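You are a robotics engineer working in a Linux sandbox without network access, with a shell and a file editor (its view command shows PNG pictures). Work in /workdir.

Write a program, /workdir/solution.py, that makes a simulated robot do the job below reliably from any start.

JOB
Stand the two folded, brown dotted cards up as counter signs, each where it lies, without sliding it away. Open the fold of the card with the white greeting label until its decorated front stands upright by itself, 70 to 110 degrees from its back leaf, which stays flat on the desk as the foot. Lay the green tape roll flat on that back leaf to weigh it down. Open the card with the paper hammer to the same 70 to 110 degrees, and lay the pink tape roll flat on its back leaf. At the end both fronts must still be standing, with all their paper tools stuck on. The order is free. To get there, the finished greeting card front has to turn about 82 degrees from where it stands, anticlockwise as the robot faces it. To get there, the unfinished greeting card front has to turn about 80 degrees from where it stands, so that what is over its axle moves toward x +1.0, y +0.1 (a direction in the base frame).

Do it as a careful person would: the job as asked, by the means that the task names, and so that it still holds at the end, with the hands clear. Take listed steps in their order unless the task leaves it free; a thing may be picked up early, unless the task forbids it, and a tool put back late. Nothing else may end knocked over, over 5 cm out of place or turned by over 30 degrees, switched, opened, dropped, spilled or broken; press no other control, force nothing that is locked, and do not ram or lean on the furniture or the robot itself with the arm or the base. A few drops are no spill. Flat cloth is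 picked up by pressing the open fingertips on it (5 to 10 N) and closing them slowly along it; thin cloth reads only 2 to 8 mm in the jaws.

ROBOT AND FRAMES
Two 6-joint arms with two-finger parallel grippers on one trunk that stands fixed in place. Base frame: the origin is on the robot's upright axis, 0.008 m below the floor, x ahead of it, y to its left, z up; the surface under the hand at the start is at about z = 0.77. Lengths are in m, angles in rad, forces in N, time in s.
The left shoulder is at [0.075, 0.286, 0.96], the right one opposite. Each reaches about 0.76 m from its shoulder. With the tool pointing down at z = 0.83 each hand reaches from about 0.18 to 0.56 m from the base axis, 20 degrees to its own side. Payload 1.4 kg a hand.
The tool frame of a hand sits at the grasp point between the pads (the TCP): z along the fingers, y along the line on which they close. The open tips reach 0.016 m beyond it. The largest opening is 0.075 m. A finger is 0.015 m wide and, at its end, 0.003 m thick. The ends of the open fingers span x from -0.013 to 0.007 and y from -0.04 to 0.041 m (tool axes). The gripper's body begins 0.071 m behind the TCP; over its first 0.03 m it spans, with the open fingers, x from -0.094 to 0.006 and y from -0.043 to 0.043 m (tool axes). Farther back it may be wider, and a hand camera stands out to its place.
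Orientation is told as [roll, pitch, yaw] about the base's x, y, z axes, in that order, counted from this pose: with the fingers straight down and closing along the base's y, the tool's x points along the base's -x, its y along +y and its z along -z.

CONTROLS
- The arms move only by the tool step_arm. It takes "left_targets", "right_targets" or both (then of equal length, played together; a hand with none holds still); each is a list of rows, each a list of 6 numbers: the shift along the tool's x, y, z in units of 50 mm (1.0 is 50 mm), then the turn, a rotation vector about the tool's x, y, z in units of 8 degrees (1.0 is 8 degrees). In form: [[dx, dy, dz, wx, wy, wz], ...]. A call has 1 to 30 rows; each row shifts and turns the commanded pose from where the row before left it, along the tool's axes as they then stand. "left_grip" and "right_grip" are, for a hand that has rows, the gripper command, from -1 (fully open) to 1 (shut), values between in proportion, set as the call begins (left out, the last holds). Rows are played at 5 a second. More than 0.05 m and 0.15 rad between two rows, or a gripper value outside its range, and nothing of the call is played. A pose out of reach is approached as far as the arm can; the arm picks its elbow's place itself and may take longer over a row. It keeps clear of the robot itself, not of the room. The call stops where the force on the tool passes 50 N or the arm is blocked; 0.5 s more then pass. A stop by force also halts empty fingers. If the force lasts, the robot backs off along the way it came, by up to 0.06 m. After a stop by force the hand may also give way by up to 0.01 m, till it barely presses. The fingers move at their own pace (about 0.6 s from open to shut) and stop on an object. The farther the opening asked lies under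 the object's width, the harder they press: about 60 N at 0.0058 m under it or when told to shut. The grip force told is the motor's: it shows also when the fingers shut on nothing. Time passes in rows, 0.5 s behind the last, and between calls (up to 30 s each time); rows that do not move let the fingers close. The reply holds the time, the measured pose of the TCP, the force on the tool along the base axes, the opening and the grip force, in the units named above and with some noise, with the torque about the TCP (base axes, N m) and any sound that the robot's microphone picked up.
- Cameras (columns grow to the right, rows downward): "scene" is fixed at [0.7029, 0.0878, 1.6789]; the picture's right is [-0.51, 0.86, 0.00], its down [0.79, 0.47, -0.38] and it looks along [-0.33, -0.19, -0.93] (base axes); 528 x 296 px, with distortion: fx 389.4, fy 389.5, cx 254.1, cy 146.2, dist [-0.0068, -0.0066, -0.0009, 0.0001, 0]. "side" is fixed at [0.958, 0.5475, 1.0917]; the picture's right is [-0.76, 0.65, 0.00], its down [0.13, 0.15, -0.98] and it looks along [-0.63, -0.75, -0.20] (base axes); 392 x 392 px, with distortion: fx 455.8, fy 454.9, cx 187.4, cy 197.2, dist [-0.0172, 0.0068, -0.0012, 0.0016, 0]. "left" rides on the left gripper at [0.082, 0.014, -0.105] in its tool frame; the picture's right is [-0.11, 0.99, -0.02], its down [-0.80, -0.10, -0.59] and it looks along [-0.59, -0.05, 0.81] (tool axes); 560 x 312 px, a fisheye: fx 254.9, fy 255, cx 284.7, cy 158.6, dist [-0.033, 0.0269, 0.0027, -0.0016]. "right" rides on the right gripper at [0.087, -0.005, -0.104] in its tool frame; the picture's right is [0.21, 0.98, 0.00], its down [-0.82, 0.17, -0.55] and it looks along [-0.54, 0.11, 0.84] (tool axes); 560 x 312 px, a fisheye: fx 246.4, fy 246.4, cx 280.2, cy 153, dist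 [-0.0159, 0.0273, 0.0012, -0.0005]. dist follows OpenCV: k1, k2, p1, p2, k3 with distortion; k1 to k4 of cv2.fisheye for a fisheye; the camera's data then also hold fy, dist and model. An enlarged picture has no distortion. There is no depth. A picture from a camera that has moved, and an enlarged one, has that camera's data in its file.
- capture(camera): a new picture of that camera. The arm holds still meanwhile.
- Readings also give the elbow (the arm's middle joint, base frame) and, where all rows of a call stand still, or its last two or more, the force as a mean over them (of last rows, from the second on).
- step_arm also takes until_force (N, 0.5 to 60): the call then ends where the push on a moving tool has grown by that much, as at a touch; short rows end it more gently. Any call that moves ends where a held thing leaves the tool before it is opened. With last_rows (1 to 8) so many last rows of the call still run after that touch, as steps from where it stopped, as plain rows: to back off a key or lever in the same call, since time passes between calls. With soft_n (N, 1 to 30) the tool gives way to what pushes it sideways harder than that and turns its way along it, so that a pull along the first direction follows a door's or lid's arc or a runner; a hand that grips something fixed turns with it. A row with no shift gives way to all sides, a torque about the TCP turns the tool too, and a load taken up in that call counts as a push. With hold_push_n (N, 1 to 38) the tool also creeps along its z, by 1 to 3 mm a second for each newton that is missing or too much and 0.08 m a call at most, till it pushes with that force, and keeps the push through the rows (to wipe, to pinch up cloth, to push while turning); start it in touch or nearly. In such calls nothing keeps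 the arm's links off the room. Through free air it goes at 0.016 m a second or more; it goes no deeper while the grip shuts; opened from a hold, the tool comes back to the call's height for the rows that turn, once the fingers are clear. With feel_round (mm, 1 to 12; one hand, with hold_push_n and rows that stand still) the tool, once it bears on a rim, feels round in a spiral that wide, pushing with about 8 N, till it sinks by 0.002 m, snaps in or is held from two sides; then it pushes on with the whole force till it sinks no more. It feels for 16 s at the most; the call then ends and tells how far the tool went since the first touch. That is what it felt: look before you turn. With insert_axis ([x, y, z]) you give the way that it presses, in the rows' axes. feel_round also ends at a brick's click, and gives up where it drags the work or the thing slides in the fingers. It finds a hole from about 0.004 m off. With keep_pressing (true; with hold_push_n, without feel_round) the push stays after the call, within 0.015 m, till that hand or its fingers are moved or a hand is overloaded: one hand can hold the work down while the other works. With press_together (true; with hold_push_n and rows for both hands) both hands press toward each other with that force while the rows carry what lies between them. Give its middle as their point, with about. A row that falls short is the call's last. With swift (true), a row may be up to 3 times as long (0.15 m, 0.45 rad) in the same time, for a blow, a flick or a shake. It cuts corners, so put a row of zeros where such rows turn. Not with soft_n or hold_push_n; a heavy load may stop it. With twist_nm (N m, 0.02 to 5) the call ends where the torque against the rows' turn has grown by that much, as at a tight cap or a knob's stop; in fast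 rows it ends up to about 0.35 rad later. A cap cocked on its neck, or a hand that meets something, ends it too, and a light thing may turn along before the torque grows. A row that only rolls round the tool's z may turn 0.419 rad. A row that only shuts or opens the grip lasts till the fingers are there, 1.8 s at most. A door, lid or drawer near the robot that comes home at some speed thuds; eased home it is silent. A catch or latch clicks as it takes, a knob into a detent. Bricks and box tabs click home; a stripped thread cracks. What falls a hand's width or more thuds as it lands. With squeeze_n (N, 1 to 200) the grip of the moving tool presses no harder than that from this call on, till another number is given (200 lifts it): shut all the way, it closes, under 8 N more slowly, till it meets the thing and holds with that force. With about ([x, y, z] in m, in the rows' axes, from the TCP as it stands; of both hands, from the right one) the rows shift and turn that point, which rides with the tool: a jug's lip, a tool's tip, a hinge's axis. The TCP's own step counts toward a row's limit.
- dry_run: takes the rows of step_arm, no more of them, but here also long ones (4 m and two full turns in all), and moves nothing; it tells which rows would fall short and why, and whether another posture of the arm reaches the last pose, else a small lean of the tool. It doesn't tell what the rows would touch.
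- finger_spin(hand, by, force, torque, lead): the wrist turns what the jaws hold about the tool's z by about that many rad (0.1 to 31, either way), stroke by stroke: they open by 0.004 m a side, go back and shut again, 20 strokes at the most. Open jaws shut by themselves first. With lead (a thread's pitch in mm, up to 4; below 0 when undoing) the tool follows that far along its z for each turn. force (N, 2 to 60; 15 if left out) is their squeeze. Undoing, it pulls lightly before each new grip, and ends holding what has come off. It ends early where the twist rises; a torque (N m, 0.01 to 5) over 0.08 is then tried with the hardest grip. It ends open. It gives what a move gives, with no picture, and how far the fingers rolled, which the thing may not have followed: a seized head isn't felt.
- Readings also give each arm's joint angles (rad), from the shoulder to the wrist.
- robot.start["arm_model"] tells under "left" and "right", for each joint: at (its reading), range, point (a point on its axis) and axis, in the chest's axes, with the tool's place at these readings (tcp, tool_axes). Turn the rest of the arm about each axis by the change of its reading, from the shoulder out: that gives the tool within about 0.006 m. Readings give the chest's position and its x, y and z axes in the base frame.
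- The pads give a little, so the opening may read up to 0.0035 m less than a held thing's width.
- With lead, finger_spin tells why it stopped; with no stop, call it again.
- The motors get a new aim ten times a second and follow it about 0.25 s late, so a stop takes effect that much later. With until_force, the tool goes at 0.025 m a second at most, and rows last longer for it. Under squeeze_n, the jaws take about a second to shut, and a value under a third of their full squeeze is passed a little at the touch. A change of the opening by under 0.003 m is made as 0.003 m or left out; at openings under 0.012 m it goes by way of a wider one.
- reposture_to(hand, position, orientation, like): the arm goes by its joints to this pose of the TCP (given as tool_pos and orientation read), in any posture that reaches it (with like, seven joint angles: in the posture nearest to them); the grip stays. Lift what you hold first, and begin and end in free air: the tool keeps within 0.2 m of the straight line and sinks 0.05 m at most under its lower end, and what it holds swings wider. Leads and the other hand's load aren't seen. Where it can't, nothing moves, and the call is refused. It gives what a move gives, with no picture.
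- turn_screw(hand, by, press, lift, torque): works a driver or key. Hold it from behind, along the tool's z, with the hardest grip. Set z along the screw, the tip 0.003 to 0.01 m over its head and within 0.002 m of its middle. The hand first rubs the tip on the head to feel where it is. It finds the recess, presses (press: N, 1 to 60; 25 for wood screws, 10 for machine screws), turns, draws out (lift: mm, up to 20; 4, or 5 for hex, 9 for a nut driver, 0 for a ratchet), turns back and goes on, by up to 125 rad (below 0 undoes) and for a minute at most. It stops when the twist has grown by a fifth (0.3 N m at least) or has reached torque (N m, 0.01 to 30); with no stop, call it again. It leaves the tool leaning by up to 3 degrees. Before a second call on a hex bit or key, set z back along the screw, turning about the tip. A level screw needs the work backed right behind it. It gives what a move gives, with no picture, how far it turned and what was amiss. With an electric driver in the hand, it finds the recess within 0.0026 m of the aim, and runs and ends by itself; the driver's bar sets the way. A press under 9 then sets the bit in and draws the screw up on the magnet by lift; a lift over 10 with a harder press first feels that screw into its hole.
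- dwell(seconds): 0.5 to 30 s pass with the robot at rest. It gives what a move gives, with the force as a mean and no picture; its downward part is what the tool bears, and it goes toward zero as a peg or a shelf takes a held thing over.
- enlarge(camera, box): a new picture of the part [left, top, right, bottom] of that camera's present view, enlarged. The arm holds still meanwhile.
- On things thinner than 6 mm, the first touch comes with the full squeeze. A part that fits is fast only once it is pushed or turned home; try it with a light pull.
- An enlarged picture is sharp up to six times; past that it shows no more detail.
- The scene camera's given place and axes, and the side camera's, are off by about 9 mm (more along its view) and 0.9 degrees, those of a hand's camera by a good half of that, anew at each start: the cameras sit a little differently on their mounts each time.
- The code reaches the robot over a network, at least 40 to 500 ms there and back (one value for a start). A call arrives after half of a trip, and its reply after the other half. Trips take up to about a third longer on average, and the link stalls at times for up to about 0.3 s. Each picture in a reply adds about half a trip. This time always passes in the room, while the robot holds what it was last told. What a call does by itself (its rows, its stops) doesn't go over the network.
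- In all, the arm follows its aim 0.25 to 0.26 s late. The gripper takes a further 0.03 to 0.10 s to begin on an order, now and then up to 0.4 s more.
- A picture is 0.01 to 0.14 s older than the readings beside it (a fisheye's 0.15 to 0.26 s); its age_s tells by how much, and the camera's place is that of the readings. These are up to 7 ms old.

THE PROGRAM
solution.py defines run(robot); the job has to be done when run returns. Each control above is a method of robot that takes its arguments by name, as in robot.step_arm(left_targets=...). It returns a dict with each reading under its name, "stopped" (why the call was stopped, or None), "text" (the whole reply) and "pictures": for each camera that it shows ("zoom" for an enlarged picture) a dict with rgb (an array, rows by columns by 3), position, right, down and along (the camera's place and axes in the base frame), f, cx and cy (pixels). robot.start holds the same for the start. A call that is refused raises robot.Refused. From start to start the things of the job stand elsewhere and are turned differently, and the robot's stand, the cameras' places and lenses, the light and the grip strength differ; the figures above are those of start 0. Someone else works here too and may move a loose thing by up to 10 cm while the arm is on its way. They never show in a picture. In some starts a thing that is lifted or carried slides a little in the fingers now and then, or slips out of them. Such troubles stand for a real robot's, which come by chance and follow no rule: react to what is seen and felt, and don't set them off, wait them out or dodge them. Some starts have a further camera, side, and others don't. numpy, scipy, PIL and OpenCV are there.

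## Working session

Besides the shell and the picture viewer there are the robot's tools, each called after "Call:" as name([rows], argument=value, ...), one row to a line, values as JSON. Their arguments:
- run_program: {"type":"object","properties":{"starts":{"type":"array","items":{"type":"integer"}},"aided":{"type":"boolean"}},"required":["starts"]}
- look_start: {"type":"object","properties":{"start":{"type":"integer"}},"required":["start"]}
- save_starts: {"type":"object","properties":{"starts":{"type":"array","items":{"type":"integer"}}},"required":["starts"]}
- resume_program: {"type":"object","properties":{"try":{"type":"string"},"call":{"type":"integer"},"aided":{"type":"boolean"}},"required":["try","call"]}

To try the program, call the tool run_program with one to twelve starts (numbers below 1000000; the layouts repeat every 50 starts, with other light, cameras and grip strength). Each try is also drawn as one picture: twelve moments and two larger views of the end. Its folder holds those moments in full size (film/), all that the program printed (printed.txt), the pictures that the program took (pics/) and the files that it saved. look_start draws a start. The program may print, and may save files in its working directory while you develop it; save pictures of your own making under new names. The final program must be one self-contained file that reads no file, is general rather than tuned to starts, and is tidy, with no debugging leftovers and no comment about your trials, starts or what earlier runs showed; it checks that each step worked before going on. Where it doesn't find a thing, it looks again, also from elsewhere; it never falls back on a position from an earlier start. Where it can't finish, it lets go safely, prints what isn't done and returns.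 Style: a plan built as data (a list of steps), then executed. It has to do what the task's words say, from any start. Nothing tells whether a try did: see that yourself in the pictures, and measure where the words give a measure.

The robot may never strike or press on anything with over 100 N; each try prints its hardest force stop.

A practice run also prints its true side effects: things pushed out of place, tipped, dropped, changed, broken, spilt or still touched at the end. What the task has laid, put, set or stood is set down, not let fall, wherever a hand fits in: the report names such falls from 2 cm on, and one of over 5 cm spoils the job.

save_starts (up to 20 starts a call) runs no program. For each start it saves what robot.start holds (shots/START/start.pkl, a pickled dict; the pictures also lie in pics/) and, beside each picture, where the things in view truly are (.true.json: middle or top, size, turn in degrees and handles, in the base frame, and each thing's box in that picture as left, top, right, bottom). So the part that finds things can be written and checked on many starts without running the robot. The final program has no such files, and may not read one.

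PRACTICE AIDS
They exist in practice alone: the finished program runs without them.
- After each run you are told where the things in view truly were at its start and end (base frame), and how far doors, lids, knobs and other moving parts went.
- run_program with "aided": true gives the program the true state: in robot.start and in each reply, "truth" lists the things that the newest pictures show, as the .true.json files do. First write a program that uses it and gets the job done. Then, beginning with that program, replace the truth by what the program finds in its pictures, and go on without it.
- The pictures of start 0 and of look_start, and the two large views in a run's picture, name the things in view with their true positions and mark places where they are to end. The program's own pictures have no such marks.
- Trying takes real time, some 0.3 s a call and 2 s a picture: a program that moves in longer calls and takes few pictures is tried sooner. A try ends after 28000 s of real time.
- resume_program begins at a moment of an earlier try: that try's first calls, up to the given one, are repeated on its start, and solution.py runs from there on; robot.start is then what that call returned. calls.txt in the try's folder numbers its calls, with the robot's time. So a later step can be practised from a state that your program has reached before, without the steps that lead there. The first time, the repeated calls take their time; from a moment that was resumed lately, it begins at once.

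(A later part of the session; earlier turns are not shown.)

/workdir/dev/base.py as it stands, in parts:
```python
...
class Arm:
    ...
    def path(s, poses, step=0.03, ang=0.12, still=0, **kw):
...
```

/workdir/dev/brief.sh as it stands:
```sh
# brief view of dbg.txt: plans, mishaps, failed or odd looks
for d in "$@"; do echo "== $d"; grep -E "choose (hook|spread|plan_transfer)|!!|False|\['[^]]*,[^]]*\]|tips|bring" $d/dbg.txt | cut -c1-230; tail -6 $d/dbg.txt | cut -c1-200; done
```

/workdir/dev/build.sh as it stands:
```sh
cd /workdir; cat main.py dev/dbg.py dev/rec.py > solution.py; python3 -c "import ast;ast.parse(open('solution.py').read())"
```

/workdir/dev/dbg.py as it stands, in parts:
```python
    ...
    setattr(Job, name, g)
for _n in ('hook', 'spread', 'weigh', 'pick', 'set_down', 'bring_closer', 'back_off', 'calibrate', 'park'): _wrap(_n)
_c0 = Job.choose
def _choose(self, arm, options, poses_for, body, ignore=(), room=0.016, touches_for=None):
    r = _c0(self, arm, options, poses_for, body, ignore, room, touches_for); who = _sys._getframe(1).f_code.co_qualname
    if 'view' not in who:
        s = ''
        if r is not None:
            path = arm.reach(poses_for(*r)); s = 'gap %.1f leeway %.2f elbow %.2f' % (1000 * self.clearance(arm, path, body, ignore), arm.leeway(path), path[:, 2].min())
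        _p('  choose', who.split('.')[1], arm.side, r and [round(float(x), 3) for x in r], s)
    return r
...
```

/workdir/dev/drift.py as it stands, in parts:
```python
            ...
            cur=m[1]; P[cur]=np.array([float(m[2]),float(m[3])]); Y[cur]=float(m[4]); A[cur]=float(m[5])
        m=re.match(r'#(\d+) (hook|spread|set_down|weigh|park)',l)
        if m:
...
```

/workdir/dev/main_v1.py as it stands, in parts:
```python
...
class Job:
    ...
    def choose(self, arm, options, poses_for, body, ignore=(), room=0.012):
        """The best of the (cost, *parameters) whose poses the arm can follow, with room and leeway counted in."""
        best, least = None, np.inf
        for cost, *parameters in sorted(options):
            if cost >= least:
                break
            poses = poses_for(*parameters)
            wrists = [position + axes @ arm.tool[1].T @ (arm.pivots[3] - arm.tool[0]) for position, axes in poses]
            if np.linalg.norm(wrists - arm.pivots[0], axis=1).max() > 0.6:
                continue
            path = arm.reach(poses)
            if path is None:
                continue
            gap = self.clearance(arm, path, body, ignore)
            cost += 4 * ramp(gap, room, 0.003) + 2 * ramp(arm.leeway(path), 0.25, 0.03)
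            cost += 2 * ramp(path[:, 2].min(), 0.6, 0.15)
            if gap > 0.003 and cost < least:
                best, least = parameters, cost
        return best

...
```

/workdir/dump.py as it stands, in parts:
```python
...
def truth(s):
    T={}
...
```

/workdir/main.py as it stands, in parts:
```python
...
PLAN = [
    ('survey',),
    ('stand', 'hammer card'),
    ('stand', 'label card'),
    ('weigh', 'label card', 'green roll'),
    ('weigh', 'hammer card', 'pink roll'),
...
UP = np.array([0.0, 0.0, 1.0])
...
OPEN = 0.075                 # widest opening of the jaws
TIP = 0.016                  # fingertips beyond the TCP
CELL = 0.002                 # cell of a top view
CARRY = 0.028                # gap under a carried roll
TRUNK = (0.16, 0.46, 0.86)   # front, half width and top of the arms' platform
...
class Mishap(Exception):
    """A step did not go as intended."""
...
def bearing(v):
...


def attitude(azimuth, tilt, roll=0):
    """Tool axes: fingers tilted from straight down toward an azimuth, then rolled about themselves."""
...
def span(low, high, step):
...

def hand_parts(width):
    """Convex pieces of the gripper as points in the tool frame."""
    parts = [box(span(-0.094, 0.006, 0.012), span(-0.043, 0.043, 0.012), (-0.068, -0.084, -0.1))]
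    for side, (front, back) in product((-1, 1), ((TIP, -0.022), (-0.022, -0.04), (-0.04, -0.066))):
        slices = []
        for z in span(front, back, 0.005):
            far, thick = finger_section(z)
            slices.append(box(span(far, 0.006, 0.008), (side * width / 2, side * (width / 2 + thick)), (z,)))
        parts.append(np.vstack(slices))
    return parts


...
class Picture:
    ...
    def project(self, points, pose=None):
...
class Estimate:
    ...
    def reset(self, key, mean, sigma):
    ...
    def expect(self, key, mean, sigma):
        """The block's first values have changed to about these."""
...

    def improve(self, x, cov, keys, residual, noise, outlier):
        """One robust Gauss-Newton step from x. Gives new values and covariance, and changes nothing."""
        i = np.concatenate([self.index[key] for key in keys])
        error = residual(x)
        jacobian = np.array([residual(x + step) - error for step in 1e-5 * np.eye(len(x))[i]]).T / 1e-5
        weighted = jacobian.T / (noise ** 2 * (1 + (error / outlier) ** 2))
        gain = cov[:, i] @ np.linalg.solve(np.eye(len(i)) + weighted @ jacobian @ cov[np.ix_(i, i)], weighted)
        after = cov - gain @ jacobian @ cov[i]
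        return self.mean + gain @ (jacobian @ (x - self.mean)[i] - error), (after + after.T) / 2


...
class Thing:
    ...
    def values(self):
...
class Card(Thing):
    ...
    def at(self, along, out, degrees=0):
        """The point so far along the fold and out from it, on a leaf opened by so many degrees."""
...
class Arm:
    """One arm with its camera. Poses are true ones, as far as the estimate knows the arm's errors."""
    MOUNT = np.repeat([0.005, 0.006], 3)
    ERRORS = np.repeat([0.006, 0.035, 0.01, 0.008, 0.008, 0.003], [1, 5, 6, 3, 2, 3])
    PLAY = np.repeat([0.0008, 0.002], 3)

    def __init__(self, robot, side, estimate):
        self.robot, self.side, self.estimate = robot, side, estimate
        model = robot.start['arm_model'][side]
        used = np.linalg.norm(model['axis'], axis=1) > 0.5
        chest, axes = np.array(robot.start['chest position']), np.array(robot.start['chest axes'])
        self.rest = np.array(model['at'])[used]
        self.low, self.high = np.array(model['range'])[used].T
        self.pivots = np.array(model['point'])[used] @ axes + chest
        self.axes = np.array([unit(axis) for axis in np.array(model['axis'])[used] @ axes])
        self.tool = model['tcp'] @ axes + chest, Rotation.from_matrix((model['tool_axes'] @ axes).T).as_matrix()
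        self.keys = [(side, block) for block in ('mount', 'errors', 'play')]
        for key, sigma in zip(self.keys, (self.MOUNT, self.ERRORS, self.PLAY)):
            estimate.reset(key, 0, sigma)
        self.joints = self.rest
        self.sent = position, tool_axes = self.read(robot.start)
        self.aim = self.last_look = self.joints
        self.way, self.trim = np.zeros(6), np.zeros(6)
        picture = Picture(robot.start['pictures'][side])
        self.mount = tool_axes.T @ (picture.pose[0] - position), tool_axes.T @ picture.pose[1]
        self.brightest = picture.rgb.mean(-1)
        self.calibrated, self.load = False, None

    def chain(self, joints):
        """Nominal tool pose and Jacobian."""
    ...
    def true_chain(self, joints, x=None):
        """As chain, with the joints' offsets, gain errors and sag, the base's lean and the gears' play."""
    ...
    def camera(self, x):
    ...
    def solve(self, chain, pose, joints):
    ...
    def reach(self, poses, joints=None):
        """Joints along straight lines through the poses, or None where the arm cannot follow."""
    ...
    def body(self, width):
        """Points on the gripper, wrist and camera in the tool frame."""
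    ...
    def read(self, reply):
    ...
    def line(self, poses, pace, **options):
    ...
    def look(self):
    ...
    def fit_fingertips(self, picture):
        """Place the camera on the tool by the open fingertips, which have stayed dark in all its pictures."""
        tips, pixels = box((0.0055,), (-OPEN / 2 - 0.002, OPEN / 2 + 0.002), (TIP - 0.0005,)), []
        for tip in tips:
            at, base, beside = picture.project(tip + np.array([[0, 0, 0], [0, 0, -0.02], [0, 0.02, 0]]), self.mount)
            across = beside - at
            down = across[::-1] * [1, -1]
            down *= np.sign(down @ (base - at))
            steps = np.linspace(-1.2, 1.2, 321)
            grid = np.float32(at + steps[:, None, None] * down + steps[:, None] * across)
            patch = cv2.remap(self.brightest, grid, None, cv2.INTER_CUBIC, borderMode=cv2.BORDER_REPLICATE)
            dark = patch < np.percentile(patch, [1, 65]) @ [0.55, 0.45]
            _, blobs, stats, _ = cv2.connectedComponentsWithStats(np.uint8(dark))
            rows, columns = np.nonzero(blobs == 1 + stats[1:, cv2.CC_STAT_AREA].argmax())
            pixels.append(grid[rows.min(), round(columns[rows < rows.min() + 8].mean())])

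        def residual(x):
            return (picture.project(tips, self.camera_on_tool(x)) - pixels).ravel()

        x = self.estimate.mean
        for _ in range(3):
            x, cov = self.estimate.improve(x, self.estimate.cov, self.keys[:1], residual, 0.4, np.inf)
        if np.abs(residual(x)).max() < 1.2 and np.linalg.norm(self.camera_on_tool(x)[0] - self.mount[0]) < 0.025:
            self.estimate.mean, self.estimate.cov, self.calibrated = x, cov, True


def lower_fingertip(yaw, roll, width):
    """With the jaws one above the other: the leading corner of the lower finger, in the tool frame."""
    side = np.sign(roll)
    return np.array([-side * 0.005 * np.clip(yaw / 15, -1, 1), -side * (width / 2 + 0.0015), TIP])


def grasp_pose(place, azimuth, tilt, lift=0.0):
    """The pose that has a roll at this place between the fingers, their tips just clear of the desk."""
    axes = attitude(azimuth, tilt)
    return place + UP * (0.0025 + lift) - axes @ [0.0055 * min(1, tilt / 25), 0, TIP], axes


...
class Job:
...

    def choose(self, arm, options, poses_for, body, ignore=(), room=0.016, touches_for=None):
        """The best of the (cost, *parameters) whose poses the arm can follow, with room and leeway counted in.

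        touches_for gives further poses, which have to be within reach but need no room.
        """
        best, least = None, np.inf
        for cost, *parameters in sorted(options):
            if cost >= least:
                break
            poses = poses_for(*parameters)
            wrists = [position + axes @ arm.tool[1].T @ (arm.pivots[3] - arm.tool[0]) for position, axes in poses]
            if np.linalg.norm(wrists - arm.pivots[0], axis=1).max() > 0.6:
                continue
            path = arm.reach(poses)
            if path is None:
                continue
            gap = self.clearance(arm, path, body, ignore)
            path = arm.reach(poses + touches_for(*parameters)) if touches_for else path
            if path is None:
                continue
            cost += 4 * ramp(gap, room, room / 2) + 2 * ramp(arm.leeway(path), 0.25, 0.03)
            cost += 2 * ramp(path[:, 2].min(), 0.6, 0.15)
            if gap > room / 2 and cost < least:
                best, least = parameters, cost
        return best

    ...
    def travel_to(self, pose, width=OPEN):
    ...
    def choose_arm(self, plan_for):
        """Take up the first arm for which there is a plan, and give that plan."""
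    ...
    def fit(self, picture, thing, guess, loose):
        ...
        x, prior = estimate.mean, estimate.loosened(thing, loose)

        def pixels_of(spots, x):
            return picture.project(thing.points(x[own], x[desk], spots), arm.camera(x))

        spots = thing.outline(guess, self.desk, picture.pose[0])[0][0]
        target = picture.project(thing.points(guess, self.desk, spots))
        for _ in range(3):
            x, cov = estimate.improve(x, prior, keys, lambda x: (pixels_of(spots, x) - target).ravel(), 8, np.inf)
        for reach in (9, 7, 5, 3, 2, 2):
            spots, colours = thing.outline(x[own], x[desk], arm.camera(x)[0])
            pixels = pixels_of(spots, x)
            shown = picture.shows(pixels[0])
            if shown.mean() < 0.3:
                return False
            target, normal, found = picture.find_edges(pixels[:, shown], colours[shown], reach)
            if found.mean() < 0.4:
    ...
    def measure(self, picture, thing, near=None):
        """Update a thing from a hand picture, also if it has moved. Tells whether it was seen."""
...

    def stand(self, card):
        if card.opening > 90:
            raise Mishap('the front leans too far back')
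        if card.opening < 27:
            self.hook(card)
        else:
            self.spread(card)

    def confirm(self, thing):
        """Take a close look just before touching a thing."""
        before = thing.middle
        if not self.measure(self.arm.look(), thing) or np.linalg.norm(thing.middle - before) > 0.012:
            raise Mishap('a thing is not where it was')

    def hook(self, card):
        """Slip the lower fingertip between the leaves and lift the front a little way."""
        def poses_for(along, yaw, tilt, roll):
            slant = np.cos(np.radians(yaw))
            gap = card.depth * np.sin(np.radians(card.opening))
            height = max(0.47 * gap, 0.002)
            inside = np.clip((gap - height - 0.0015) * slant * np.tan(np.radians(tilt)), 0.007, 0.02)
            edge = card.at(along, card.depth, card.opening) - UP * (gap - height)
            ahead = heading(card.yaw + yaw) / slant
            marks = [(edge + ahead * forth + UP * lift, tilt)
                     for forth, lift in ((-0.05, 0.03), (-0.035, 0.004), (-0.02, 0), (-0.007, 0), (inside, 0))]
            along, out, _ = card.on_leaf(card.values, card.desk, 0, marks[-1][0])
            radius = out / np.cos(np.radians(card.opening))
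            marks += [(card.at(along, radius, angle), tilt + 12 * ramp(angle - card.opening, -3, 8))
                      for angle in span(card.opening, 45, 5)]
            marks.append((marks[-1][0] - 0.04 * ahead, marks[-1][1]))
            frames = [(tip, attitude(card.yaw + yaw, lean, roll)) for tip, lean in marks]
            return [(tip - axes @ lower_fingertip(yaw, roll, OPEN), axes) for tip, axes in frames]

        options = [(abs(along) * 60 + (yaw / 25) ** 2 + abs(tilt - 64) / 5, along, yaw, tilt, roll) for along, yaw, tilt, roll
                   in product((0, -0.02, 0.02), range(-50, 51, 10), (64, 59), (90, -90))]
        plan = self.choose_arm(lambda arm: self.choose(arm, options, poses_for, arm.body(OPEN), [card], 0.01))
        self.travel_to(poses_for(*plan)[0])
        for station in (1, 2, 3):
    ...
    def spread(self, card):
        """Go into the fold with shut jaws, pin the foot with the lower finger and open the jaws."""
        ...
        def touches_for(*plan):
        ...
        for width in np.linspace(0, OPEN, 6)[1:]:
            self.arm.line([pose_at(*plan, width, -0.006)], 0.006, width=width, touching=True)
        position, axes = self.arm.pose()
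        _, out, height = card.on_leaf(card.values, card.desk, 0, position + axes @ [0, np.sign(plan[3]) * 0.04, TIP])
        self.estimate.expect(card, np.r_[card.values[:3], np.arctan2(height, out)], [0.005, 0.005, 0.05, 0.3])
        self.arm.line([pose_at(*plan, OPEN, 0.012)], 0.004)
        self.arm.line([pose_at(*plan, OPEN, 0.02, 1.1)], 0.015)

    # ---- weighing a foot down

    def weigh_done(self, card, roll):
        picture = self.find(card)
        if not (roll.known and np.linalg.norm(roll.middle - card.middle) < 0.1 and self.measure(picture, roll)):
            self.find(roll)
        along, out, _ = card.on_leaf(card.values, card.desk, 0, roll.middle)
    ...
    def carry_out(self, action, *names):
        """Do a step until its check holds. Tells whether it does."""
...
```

View /workdir/runs/008_start19/film.png

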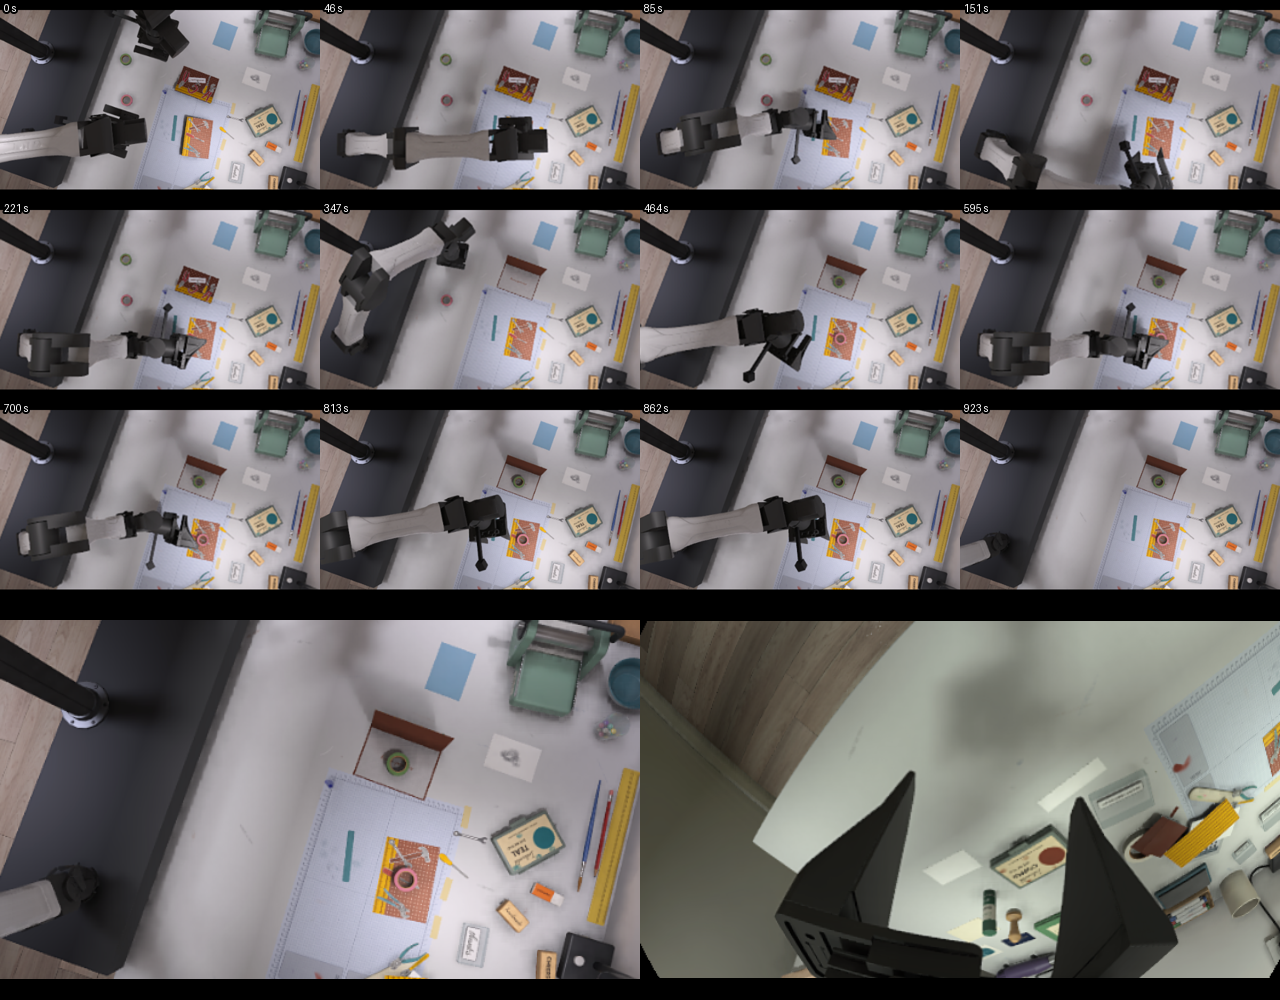

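```bash
cd /workdir
python3 - <<'E'
import re,glob,pickle,numpy as np
for d in sorted(glob.glob('runs/00[678]_*')):
    L=open(d+'/dbg.txt').read().split('\n')
    for i,l in enumerate(L):
        if 'choose spread' in l:
            rows=[x for x in L[i+4:i+10]]
            try:
              h=[float(re.search(r'tip h (\S+)',x)[1]) for x in rows]; f=[float(re.search(r'Fz (\S+)',x)[1]) for x in rows]
              a=[float(re.findall(r'(\S+)/\S+',x)[0]) for x in [L[i+3]]+rows]
              print(d[5:],l.split('right')[1].split('gap')[0],'h',h[0],h[2],h[-1],'F',f[0],f[2],f[-1],'a',a[:4])
            except Exception as e: pass
log=pickle.load(open('runs/008_start19/log.pkl','rb'))
print(log[264][2]['text'][:900]); print(log[263][2]['right_joint angles'])
E
```

```text
006_start3  [0.0, 0.0, 53.0, -90.0, 0.015]  h -1.4 -0.2 -0.1 F 3.5 -2.4 -1.9 a [38.1, 37.9, 38.0, 45.4]
006_start3  [0.0, 0.0, 53.0, -90.0, 0.0]  h -1.1 0.2 0.1 F 2.7 -0.9 -1.7 a [77.9, 77.1, 76.4, 76.3]
006_start3  [0.0, 0.0, 53.0, 90.0, 0.015]  h -0.8 -0.4 -0.4 F 2.6 1.9 1.7 a [34.8, 34.7, 37.7, 45.5]
007_start1  [0.0, 0.0, 53.0, -90.0, 0.015]  h -0.4 1.3 1.2 F 2.8 -0.8 0.0 a [36.3, 36.2, 38.0, 46.1]
007_start1  [0.0, -15.0, 53.0, 90.0, 0.03]  h 0.6 1.2 1.4 F 3.5 2.5 2.5 a [33.6, 33.4, 33.3, 40.3]
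007_start1  [0.0, -15.0, 53.0, 90.0, 0.0]  h 0.3 1.2 4.6 F 2.4 1.9 2.6 a [73.3, 73.1, 72.9, 72.7]
007_start1  [0.05, 0.0, 53.0, -90.0, 0.0]  h 0.6 4.6 1.7 F 2.6 0.2 -0.8 a [79.6, 77.2, 73.1, 69.2]
007_start10  [0.0, 0.0, 53.0, -90.0, 0.015]  h -0.1 1.4 1.1 F 2.7 -1.2 0.0 a [36.8, 36.6, 37.9, 46.7]
007_start10  [0.0, -15.0, 53.0, 90.0, 0.015]  h -0.6 -0.1 -0.2 F 2.5 1.3 2.4 a [37.5, 37.3, 39.1, 46.5]
007_start16  [0.0, 0.0, 53.0, -90.0, 0.015]  h -1.9 -1.0 -1.1 F 2.9 -1.4 -0.3 a [38.4, 38.2, 38.8, 46.3]
007_start16  [0.0, 0.0, 53.0, -90.0, 0.0]  h -1.4 -0.5 2.4 F 2.6 -1.3 1.0 a [79.6, 78.7, 78.6, 78.5]
007_start16  [0.025, -15.0, 57.0, 90.0, 0.015]  h 1.4 2.5 3.2 F 2.4 2.1 2.9 a [36.8, 35.9, 38.2, 45.5]
007_start16  [0.05, -15.0, 53.0, 90.0, 0.0]  h 1.2 1.6 2.4 F 3.0 2.3 2.4 a [79.3, 77.5, 76.0, 74.5]
007_start4  [0.0, 0.0, 53.0, -90.0, 0.015]  h -1.4 -0.5 -0.2 F 2.7 -1.5 -1.6 a [37.3, 37.0, 37.9, 45.6]
007_start4  [0.0, 0.0, 53.0, -90.0, 0.0]  h -1.5 -0.3 -0.4 F 2.5 -1.4 -1.5 a [78.3, 78.2, 76.4, 74.9]
007_start4  [0.0, 0.0, 53.0, 90.0, 0.015]  h -1.0 -0.1 -0.3 F 3.2 1.9 2.6 a [36.5, 35.8, 37.1, 44.5]
007_start4  [0.0, -15.0, 53.0, -90.0, 0.0]  h -1.5 -0.7 -0.6 F 2.9 2.3 2.0 a [74.3, 73.3, 72.4, 72.0]
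008_start11  [0.0, 0.0, 53.0, -90.0, 0.0]  h -1.7 -0.0 -0.0 F 2.9 -1.4 -1.9 a [45.3, 44.0, 44.5, 52.2]
008_start11  [0.0, -15.0, 53.0, 90.0, 0.0]  h -0.8 0.0 0.2 F 2.3 2.1 1.8 a [44.1, 43.9, 44.7, 51.9]
008_start18  [0.0, 0.0, 53.0, -90.0, 0.0]  h -0.5 0.8 0.9 F 2.1 -1.6 -1.3 a [44.5, 43.0, 45.0, 52.4]
008_start18  [0.0, -15.0, 57.0, 90.0, 0.0]  h 0.8 0.7 0.5 F 1.7 0.6 2.2 a [45.0, 44.6, 44.8, 62.7]
008_start19  [0.0, 0.0, 53.0, 90.0, 0.015]  h -0.9 2.4 0.1 F 3.1 0.3 2.1 a [37.4, 37.4, 37.3, 45.0]
008_start19  [0.0, -15.0, 53.0, 90.0, 0.0]  h -0.6 0.9 -0.0 F 2.8 -0.1 1.8 a [70.2, 70.2, 70.1, 70.0]
008_start3  [0.0, 0.0, 53.0, -90.0, 0.0]  h -0.6 0.5 1.0 F 2.7 -1.2 -0.2 a [45.3, 44.1, 44.9, 52.3]
008_start3  [0.0, -15.0, 53.0, 90.0, 0.015]  h -0.2 0.4 2.4 F 1.8 -0.3 1.5 a [39.8, 39.8, 38.0, 45.9]
008_start3  [0.0, -15.0, 53.0, 90.0, 0.0]  h -1.0 -0.1 -0.2 F 3.8 2.6 2.1 a [73.9, 73.8, 71.7, 69.0]
008_start4  [0.0, 0.0, 53.0, -90.0, 0.0]  h -1.8 -0.4 -0.6 F 2.5 -0.7 -1.1 a [44.9, 44.5, 44.6, 51.8]
008_start4  [0.0, 0.0, 53.0, 90.0, 0.0]  h -1.6 -0.8 0.7 F 3.3 2.4 2.9 a [42.3, 42.1, 43.3, 51.0]
008_start8  [0.0, 0.0, 53.0, -90.0, 0.0]  h 0.0 1.7 3.4 F 2.8 -1.0 0.2 a [45.0, 43.9, 45.4, 53.0]
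008_start8  [0.025, -15.0, 57.0, 90.0, 0.0]  h 0.5 1.0 1.4 F 2.0 2.3 2.6 a [43.6, 43.6, 45.3, 66.6]
clock: 485.5
left_tool_pos: [0.2239, 0.4998, 1.0087]
left_orientation: [0.012, -0.086, 0.869]
left_force: [2.1, 1.5, 2.5]
left_torque: [0.01, 0.03, 0.04]
left_grip_width: 0.075
left_finger_force: 0.1
left_joint angles: [-0.874, 0.042, 0.0, 1.658, 1.356, 1.583, -0.007]
left_elbow: [0.08, 0.3239, 1.224]
right_tool_pos: [0.1468, -0.2028, 0.9576]
right_orientation: [-0.562, 0.163, 1.496]
right_force: [1.0, 1.7, -0.3]
right_torque: [0.01, 0.06, 0.04]
right_grip_width: 0.0749
right_finger_force: 0.0
right_joint angles: [1.55, -0.321, 0.0, 2.325, 1.333, 2.124, 0.065]
right_elbow: [0.059, -0.3629, 1.2109]
right hand out of reach, approached as far as the arm can: row 17 (row 17: the arm would meet the robot's body; short by 0.018 m and 0.052 rad)
right joints allow a turn about the tool's z of: [0.0, -1.047]
chest position: [-0.0, 0.0001, 0.9599]
chest axes: [[1.0, 0.0, 0.0], [0.0, 1.0, 0.0], [0Traceback (most recent call last):
  File "<stdin>", line 13, in <module>
KeyError: 'right_joint angles'
```

```bash
cd /workdir; cp main.py dev/main_v2.py; python3 - <<'E'
s=open('main.py').read()
def rep(a,b):
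    global s
    assert s.count(a)==1,(s.count(a),a)
    s=s.replace(a,b)
a=s.index("    def stand(self, card):"); b=s.index("    # ---- weighing a foot down")
s=s[:a]+'''    def confirm(self, thing):
        """Take a close look just before touching a thing."""
        before = thing.middle
        if not self.measure(self.arm.look(), thing) or np.linalg.norm(thing.middle - before) > 0.012:
            raise Mishap('a thing is not where it was')

    def stand(self, card):
        """Go into the fold with shut jaws, pin the foot with the lower finger and open the jaws."""
        if card.opening > 90:
            raise Mishap('the front leans too far back')
        wedges = [Wedge(card, *parameters) for parameters
                  in product((0, -0.025, 0.025, -0.05, 0.05), range(-40, 41, 10), (53, 57, 60.5), (90, -90))]
        wedge, = self.choose_arm(lambda arm: self.choose(arm, [(wedge.cost(), wedge) for wedge in wedges], Wedge.poses,
                                                         arm.body(0), [card], 0.007))
        arm = self.arm
        self.travel_to(wedge.way_in()[0], width=0)
        for station in (1, 2, 3) if card.opening < 20 else (2,):
            arm.line([wedge.way_in()[station]], 0.005)
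            self.confirm(card)
        way_in, out = wedge.way_in(), wedge.pin()
        arm.line(way_in[3:], 0.006)
        for width in np.linspace(0, OPEN, STEPS + 1):
            arm.line([wedge.pose(out, -PRESS, width)], 0.006 if width else 0.003, width=width, touching=True)
        self.estimate.expect(card, np.r_[card.values[:3], wedge.final_opening()], [0.005, 0.005, 0.05, 0.3])
        for width in np.linspace(OPEN, 0.015, 4):
            arm.line([wedge.pose(out, 0.008, width)], 0.005, width=width)
        arm.line([wedge.pose(card.depth + 0.04, 0.012, width)], 0.012)

'''+s[b:]
a=s.index("def lower_fingertip"); b=s.index("def grasp_pose")
s=s[:a]+'''class Wedge:
    """One way for the jaws to go into a card's fold, one finger above the other."""
    SHUT, SPREAD = (np.vstack(hand_parts(width, 0.0015)) for width in (0, OPEN))

    def __init__(self, card, along, yaw, tilt, roll):
        self.card, self.along, self.yaw, self.tilt, self.roll = card, along, yaw, tilt, roll

    def toe(self, width):
        """The corner of the lower finger that leads the way and pins the foot, in the tool frame."""
        side = -np.sign(self.roll)
        return np.array([side * 0.006 * np.sign(self.yaw), side * (width / 2 + 0.003), TIP])

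    def profile(self, points, width):
        """How far the hand's points lie ahead of the toe and above it."""
        return ((points - self.toe(width)) @ attitude(self.yaw, self.tilt, self.roll).T).T[::2]

    @property
    def gap(self):
        return self.card.depth * np.sin(np.radians(max(self.card.opening, 4)))

    def pin(self):
        """The toe's distance from the fold: as near as the shut jaws get, but so that the open ones end at 90 degrees."""
        ahead, above = self.profile(self.SHUT, 0)
        above = above + 0.2 * max(self.gap - 0.02, 0)
        under = above < self.gap
        fitting = (ahead + above / self.gap * self.card.depth * np.cos(self.card.values[3]))[under]
        edge = ahead[~under].max() + self.card.depth * np.cos(self.card.values[3])
        return max(fitting.max(), edge, self.profile(self.SPREAD, OPEN)[0].max())

    def final_opening(self):
        ahead, above = self.profile(self.SPREAD, OPEN)
        return np.arctan2(above[ahead.argmax()], self.pin() - ahead.max())

    def cost(self):
        return abs(self.along) * 30 + (self.yaw / 25) ** 2 + 0.03 / max(self.card.depth - self.pin(), 0.002) - 4 * self.final_opening()

    def pose(self, out, lift, width=0.0):
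        """The pose with the toe on its track, so far from the fold and so high over the foot."""
        axes = attitude(self.card.yaw + self.yaw, self.tilt, self.roll)
        along = self.along - (out - self.pin() + 0.02) * np.tan(np.radians(self.yaw))
        return self.card.at(along, out) + UP * lift - axes @ self.toe(width), axes

    def way_in(self):
        edge, out, lift = self.card.depth, self.pin(), min(self.gap / 2 - 0.0025, 0.007)
        marks = [(edge + 0.05, 0.035), (edge + 0.035, lift + 0.004), (edge + 0.02, lift), (edge + 0.008, lift),
                 (out + 0.003, min(lift, 0.4 * (edge - out)))]
        return [self.pose(*mark) for mark in marks]

    def poses(self):
        return self.way_in() + [self.pose(self.pin(), 0), self.pose(self.pin() - 0.005, 0, OPEN)]


'''+s[b:]
rep("def hand_parts(width):","def hand_parts(width, step=0.005):")
rep("span(front, back, 0.005)","span(front, back, step)")
rep("in sorted(options):","in sorted(options, key=lambda option: option[0]):")
rep(", touches_for=None):","):")
rep('''counted in.

        touches_for gives further poses, which have to be within reach but need no room.
        """''','counted in."""')
rep("""            path = arm.reach(poses + touches_for(*parameters)) if touches_for else path
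            if path is None:
                continue
""","")
rep("CARRY = 0.028 ","PRESS = 0.006\nSTEPS = 5\nCARRY = 0.028 ")
open('main.py','w').write(s)
s=open('dev/dbg.py').read()
rep(", touches_for=None):","):")
rep("room, touches_for); who","room); who")
rep("'hook', 'spread', ","'stand', ")
rep("r and [round(float(x), 3) for x in r]","r and [(x.along, x.yaw, x.tilt, x.roll, 'pin %.1f' % (1000 * x.pin())) if isinstance(x, Wedge) else round(float(x), 3) for x in r]")
open('dev/dbg.py','w').write(s)
E
sed -i 's/hook|spread|set/stand|set/; s/in(.hook.,.spread.,/in("stand",/' dev/drift.py; sed -i 's/hook|spread/stand/' dev/brief.sh
cat > dev/off.py <<'E'
import sys,pickle,time; sys.path.insert(0,'/workdir')
import main; from main import *; from dump import truth
np.set_printoptions(precision=1,suppress=True,linewidth=200)
class R: pass
def job_for(s,opening=None):
    r=R(); r.start=pickle.load(open(f'shots/{s}/start.pkl','rb')); j=Job(r); T=truth(s)
    for k,n in (('label card','finished greeting card front'),('hammer card','unfinished greeting card front')):
        t=T[n]; c=j.things[k]; c.known=True
        j.estimate.reset(c,[*t['pivot'][:2],np.radians(bearing(np.cross(t['axis'],UP))),np.radians(opening or t['now']),.149,.105],c.UNKNOWN); j.estimate.reset('desk',t['pivot'][2],[.01])
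    for k in('green','pink'):
        c=j.things[k+' roll']; c.known=True; j.estimate.reset(c,[*T[k+' paper tape roll']['centre'][:2],.022,.015],c.UNKNOWN)
    j.arm=j.arms[0]
    return j
E
python3 - <<'E'
exec(open('/workdir/dev/off.py').read())
for o in (4,7.8,10,20,35,45,50,75):
    j=job_for(3,o); c=j.cards[0]
    print(o,[(y,t,r,round(1000*w.pin(),1),round(np.degrees(w.final_opening())),round(w.cost(),1)) for y,t,r in((0,53,90),(0,60.5,90),(20,60.5,90),(20,60.5,-90),(40,60.5,90),(40,60.5,-90)) for w in [Wedge(c,0,y,t,r)]].__repr__().replace('np.float64',''))
E
```

```text
4 [(0, 53, 90, (105.3), 49, (11.6)), (0, 60.5, 90, (104.2), 48, (11.7)), (20, 60.5, 90, (105.6), 46, (12.4)), (20, 60.5, -90, (104.3), 47, (12.4)), (40, 60.5, 90, (125.7), 59, (13.5)), (40, 60.5, -90, (104.3), 44, (14.5))]
7.8 [(0, 53, 90, (98.4), 53, (0.9)), (0, 60.5, 90, (95.4), 52, (-0.5)), (20, 60.5, 90, (100.4), 48, (3.8)), (20, 60.5, -90, (95.9), 50, (0.4)), (40, 60.5, 90, (124.9), 59, (13.4)), (40, 60.5, -90, (97.4), 47, (3.3))]
10 [(0, 53, 90, (93.6), 55, (-1.2)), (0, 60.5, 90, (89.4), 55, (-1.9)), (20, 60.5, 90, (96.6), 50, (0.7)), (20, 60.5, -90, (90.2), 53, (-1.0)), (40, 60.5, 90, (124.3), 59, (13.4)), (40, 60.5, -90, (92.5), 49, (1.6))]
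20 [(0, 53, 90, (74.8), 68, (-3.8)), (0, 60.5, 90, (68.8), 68, (-3.9)), (20, 60.5, 90, (85.0), 56, (-1.8)), (20, 60.5, -90, (70.6), 65, (-3.0)), (40, 60.5, 90, (119.6), 61, (13.3)), (40, 60.5, -90, (75.8), 57, (-0.4))]
35 [(0, 53, 90, (52.3), 87, (-5.5)), (0, 60.5, 90, (43.4), 87, (-5.6)), (20, 60.5, 90, (72.4), 64, (-2.9)), (20, 60.5, -90, (45.9), 83, (-4.7)), (40, 60.5, 90, (106.9), 65, (13.0)), (40, 60.5, -90, (53.3), 72, (-1.9))]
45 [(0, 53, 90, (48.7), 90, (-5.7)), (0, 60.5, 90, (39.9), 90, (-5.8)), (20, 60.5, 90, (58.0), 74, (-3.9)), (20, 60.5, -90, (37.5), 90, (-5.2)), (40, 60.5, 90, (92.6), 71, (0.0)), (40, 60.5, -90, (36.0), 86, (-3.0))]
50 [(0, 53, 90, (48.7), 90, (-5.7)), (0, 60.5, 90, (39.9), 90, (-5.8)), (20, 60.5, 90, (50.2), 80, (-4.4)), (20, 60.5, -90, (37.5), 90, (-5.2)), (40, 60.5, 90, (85.4), 74, (-1.1)), (40, 60.5, -90, (30.6), 90, (-3.3))]
75 [(0, 53, 90, (48.7), 90, (-5.7)), (0, 60.5, 90, (39.9), 90, (-5.8)), (20, 60.5, 90, (37.5), 90, (-5.2)), (20, 60.5, -90, (37.5), 90, (-5.2)), (40, 60.5, 90, (49.2), 90, (-3.2)), (40, 60.5, -90, (30.6), 90, (-3.3))]
```

```bash
cd /workdir; grep "see pink" runs/008_start11/dbg.txt | head -3 | cut -c1-150; python3 - <<'E'
import pickle,cv2,numpy as np,re
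log=pickle.load(open('runs/008_start11/log.pkl','rb'))
n=[int(re.search(r'#(\d+)',l)[1]) for l in open('runs/008_start11/dbg.txt') if 'see pink' in l and 'True' in l][0]
a=np.asarray(log[n][2]['pictures']['right']['rgb']); b=np.asarray(log[0][2]['pictures']['scene']['rgb'])
c=cv2.imread('shots/11/pics/000_side.png') if __import__('os').path.exists('shots/11/pics/000_side.png') else cv2.imread('shots/0/pics/000_side.png')
top=np.hstack([a,cv2.resize(b,(560,312))])[:,:,::-1]
d=cv2.imread('shots/10/pics/000_side.png'); d=c if d is None else d
cv2.imwrite('m.png',np.vstack([top,np.hstack([cv2.resize(c,(560,560)),cv2.resize(d,(560,560))])]))
E
```

```text
  #29 see pink roll True ['0.97/36/0'] [189.3 -34.7  22.1  14.9] | true [201. -36. 778.] tilt 0 desk 774.6
  #112 see pink roll True ['1.00/36/2'] [187.4 -36.1  22.1  14.8] | true [201. -36. 778.] tilt 0 desk 774.2
  #116 see pink roll True ['1.00/36/0'] [187.  -35.8  22.2  14.7] | true [201. -36. 778.] tilt 0 desk 774.2
```

View /workdir/m.png

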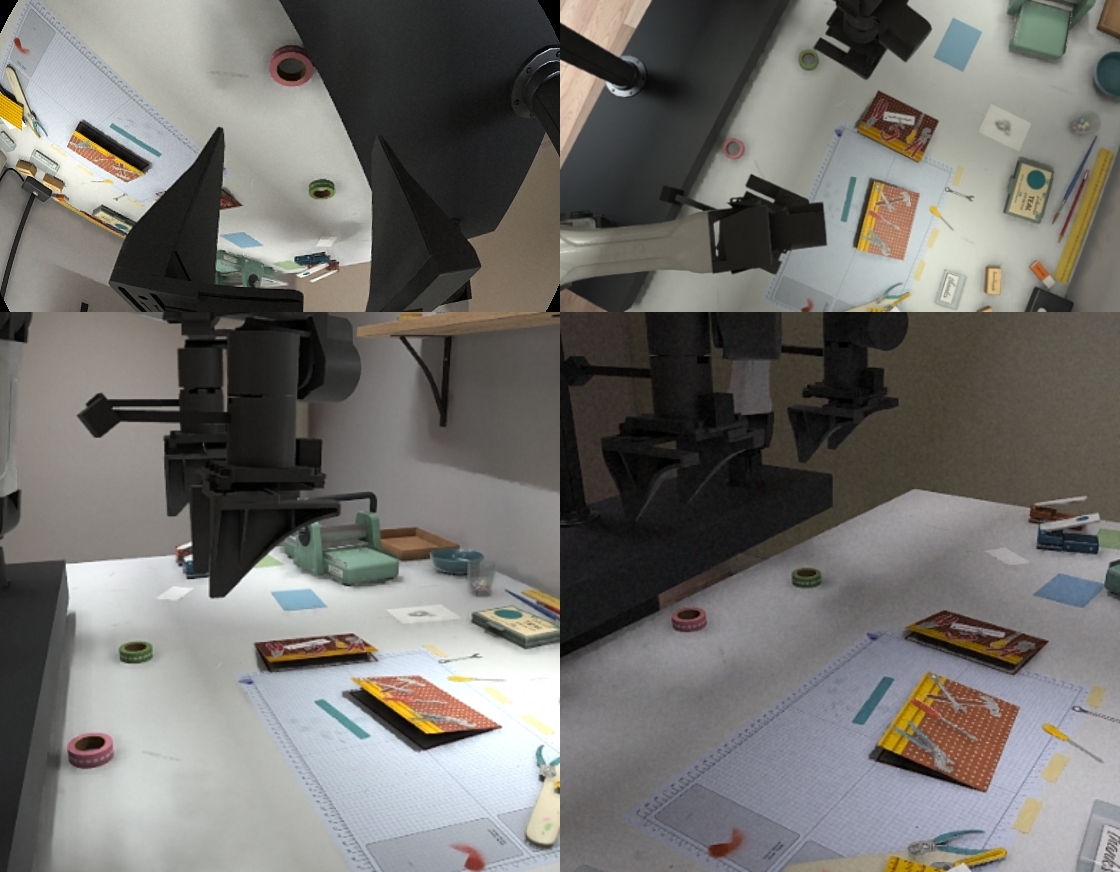

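```bash
cd /workdir; cat > dev/replay.py <<'E'
import pickle,sys,importlib.util,numpy as np
class End(BaseException): pass
class Replay:
    class Refused(Exception): pass
    def __init__(s,d,upto=10**9):
        s.log=pickle.load(open(d+'/log.pkl','rb')); s.start=s.log[0][2]; s.n=0; s.upto=min(upto,len(s.log)-1)
    def __getattr__(s,name):
        def g(**kw):
            if s.n>=s.upto or s.log[s.n+1][0]!=name: raise End()
            s.n+=1; return s.log[s.n][2]
        return g
def load(path):
    sp=importlib.util.spec_from_file_location('m',path); m=importlib.util.module_from_spec(sp); sp.loader.exec_module(m); return m
def replay(m,d,upto=10**9):
    r=Replay(d,upto); j=m.Job(r)
    try:
        for st in m.PLAN+m.PLAN[1:]: j.carry_out(*st)
    except End: pass
    return j,r
E
cat > dev/g1.py <<'E'
exec(open('/workdir/dev/replay.py').read())
import glob; sys.path.insert(0,'/workdir'); from dump import truth
np.set_printoptions(precision=1,suppress=True,linewidth=200)
m=load('dev/main_v2.py')
for d in sorted(glob.glob('runs/00[78]_*')):
    j,r=replay(m,d,34); a=j.arms[0]; T=truth(int(d.split('start')[1]))
    off=np.mean([j.things[k].at(0,0)-T[n]['pivot'] for k,n in (('label card','finished greeting card front'),('hammer card','unfinished greeting card front'))],0)
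    q0=np.delete(r.start['right_joint angles'],2)
    out=[]
    for q in (q0,a.rest,a.solve(a.chain,(np.array([.35,-.15,.83]),m.TOOL_DOWN),q0)[0]):
        out.append((a.pose(q)[0]-a.chain(q)[0]-off)*1000)
    print(d[5:],'off',off*1000,'true err at start/rest/low',*out,np.degrees(j.estimate[a.keys[1]][:6]))
print(a.rest)
E
python3 dev/g1.py
```

```text
007_start1 off [-13.9   8.8   1. ] true err at start/rest/low [-1.3 -7.   1.6] [-1.3 -7.1  1.6] [-1.  -9.1  2.3] [ 0.  -0.4  0.6  2.7 -1.3  3.5]
007_start10 off [-1.3 -6.1  1.4] true err at start/rest/low [-1.6 -0.2 -0.3] [-1.6 -0.2 -0.4] [-1.  -0.4  0.2] [ 0.  -0.  -0.3  1.3  1.6 -0.6]
stand hammer card - the arm fell short
backing off - a pose is out of reach
stand hammer card - the arm fell short
backing off - a pose is out of reach
007_start16 off [17.   4.1 -7.9] true err at start/rest/low [ 1.   7.8 -3.4] [ 1.   7.8 -3.3] [-0.2  4.2 -1.4] [ 0.   0.   1.7 -7.6 -1.3 -3.4]
007_start4 off [10.6 -4.1 -3.6] true err at start/rest/low [-1.3  2.   1.6] [-1.3  2.   1.6] [-1.9  3.3  1.3] [ 0.   0.2  0.5 -2.7  0.2 -4.5]
008_start11 off [-12.5  -2.    2.7] true err at start/rest/low [-1.  -7.6  0.3] [-1.  -7.6  0.3] [-1.3 -6.4  0.9] [-0.   0.8 -0.3  4.2 -0.1 -2.7]
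008_start18 off [6.4 7.5 0.2] true err at start/rest/low [-4.7 -1.   1.4] [-4.7 -1.   1.4] [-3.  -1.5  1.6] [-0.  -0.5  0.1 -1.6 -2.  -2. ]
008_start19 off [-10.6   6.1   2.5] true err at start/rest/low [-2.8 -4.8  2. ] [-2.9 -4.8  2. ] [-1.6 -4.8  1.8] [-0.  -0.1 -0.1  2.6 -2.6 -1. ]
008_start3 off [-0.6  3.1  0.5] true err at start/rest/low [-1.2  0.  -0.6] [-1.2  0.  -0.6] [-0.4 -0.8  0.2] [-0.  -0.2  0.2 -0.5 -1.3 -0.9]
008_start4 off [10.3 -4.  -3.6] true err at start/rest/low [-1.   2.   1.4] [-1.   2.   1.4] [-1.7  3.2  1.1] [ 0.   0.2  0.5 -2.8  0.2 -4.5]
008_start8 off [-2.3  3.9  2.9] true err at start/rest/low [-3.  -5.1  1.7] [-3.  -5.   1.7] [-1.9 -3.9  1.6] [ 0.  -0.1 -0.6  1.8 -0.   1.1]
[0.5 0.2 1.7 1.3 1.6 0.5]
```

```bash
cd /workdir; python3 - <<'E'
for f,g in (('main.py','main.py'),('dev/main_v2.py','dev/main_v2b.py')):
    s=open(f).read()
    def rep(a,b):
        global s
        assert s.count(a)==1,(s.count(a),a)
        s=s.replace(a,b)
    rep("0.008, 0.008, 0.003], [1, 5","0.008, 0.008, 0.03], [1, 5")
    rep("""        self.joints = self.rest
""","""        # Whatever the joints' errors are, in a middle posture the tool is within millimetres of its reading.
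        estimate.mean, estimate.cov = estimate.improve(
            estimate.mean, estimate.cov, self.keys[1:2], lambda x: self.true_chain(self.rest, x)[0] - self.tool[0], 0.003)
        self.joints = self.rest
""")
    rep("residual, noise, outlier):","residual, noise, outlier=np.inf):")
    rep("residual, 0.4, np.inf)","residual, 0.4)")
    rep(".ravel(), 8, np.inf)",".ravel(), 8)")
    open(g,'w').write(s)
E
sed -i 's/main_v2.py/main_v2b.py/' dev/g1.py; python3 dev/g1.py | grep ' off \[' | cut -c1-40
cat > dev/g2.py <<'E'
exec(open('/workdir/dev/replay.py').read())
import cv2
m=load('dev/main_v2b.py'); pics=[]
l0=m.Arm.look
def look(s):
    p=l0(s); pics.append((s.robot.n,p,s.joints.copy())); return p
m.Arm.look=look; ims=[]
for d,ns in (('008_start11',(29,112,116,114)),('008_start19',(22,25))):
    pics.clear(); j,r=replay(m,'runs/'+d,max(ns)+1); a=j.arms[0]
    for n,p,q in pics:
        if n in ns:
            a.joints=q; im=np.clip(255*(p.rgb[:,:,::-1]/255)**.5,0,255).astype(np.uint8).copy()
            for x,z,c in ((.16,.86,(0,0,255)),(.15,.86,(0,255,0)),(.16,.79,(255,0,0))):
                for px in p.project(np.linspace([x,-.45,z],[x,.45,z],120),a.camera(j.estimate.mean)): cv2.circle(im,tuple(int(k) for k in px.round()),0,c,-1)
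            for px in p.project(np.linspace([0,0,.86],[0,0,1.1],30),a.camera(j.estimate.mean)): cv2.circle(im,tuple(int(k) for k in px.round()),1,(0,255,255),-1)
            ims.append(im)
ims+= [ims[0]*0]*(len(ims)%2)
cv2.imwrite('m.png',np.vstack([np.hstack(ims[i:i+2]) for i in range(0,len(ims),2)]))
E
python3 dev/g2.py
```

```text
007_start1 off [ 1.   7.2 -0.8] true err
007_start10 off [-286.2  -70.2   -6.2] t
007_start16 off [ 1.3 -9.6  5.3] true er
007_start4 off [ 1.5 -1.9 -1.1] true err
008_start11 off [1.  7.8 0.7] true err a
008_start18 off [ 4.6  0.9 -0.6] true er
008_start19 off [ 2.8  4.9 -1.3] true er
008_start3 off [1.2 0.2 2.2] true err at
008_start4 off [ 1.1 -1.9 -1. ] true err
008_start8 off [-280.6  -77.4   -4. ] tr
weigh hammer card pink roll - neither hand can take the roll
weigh hammer card pink roll - neither hand can take the roll
```

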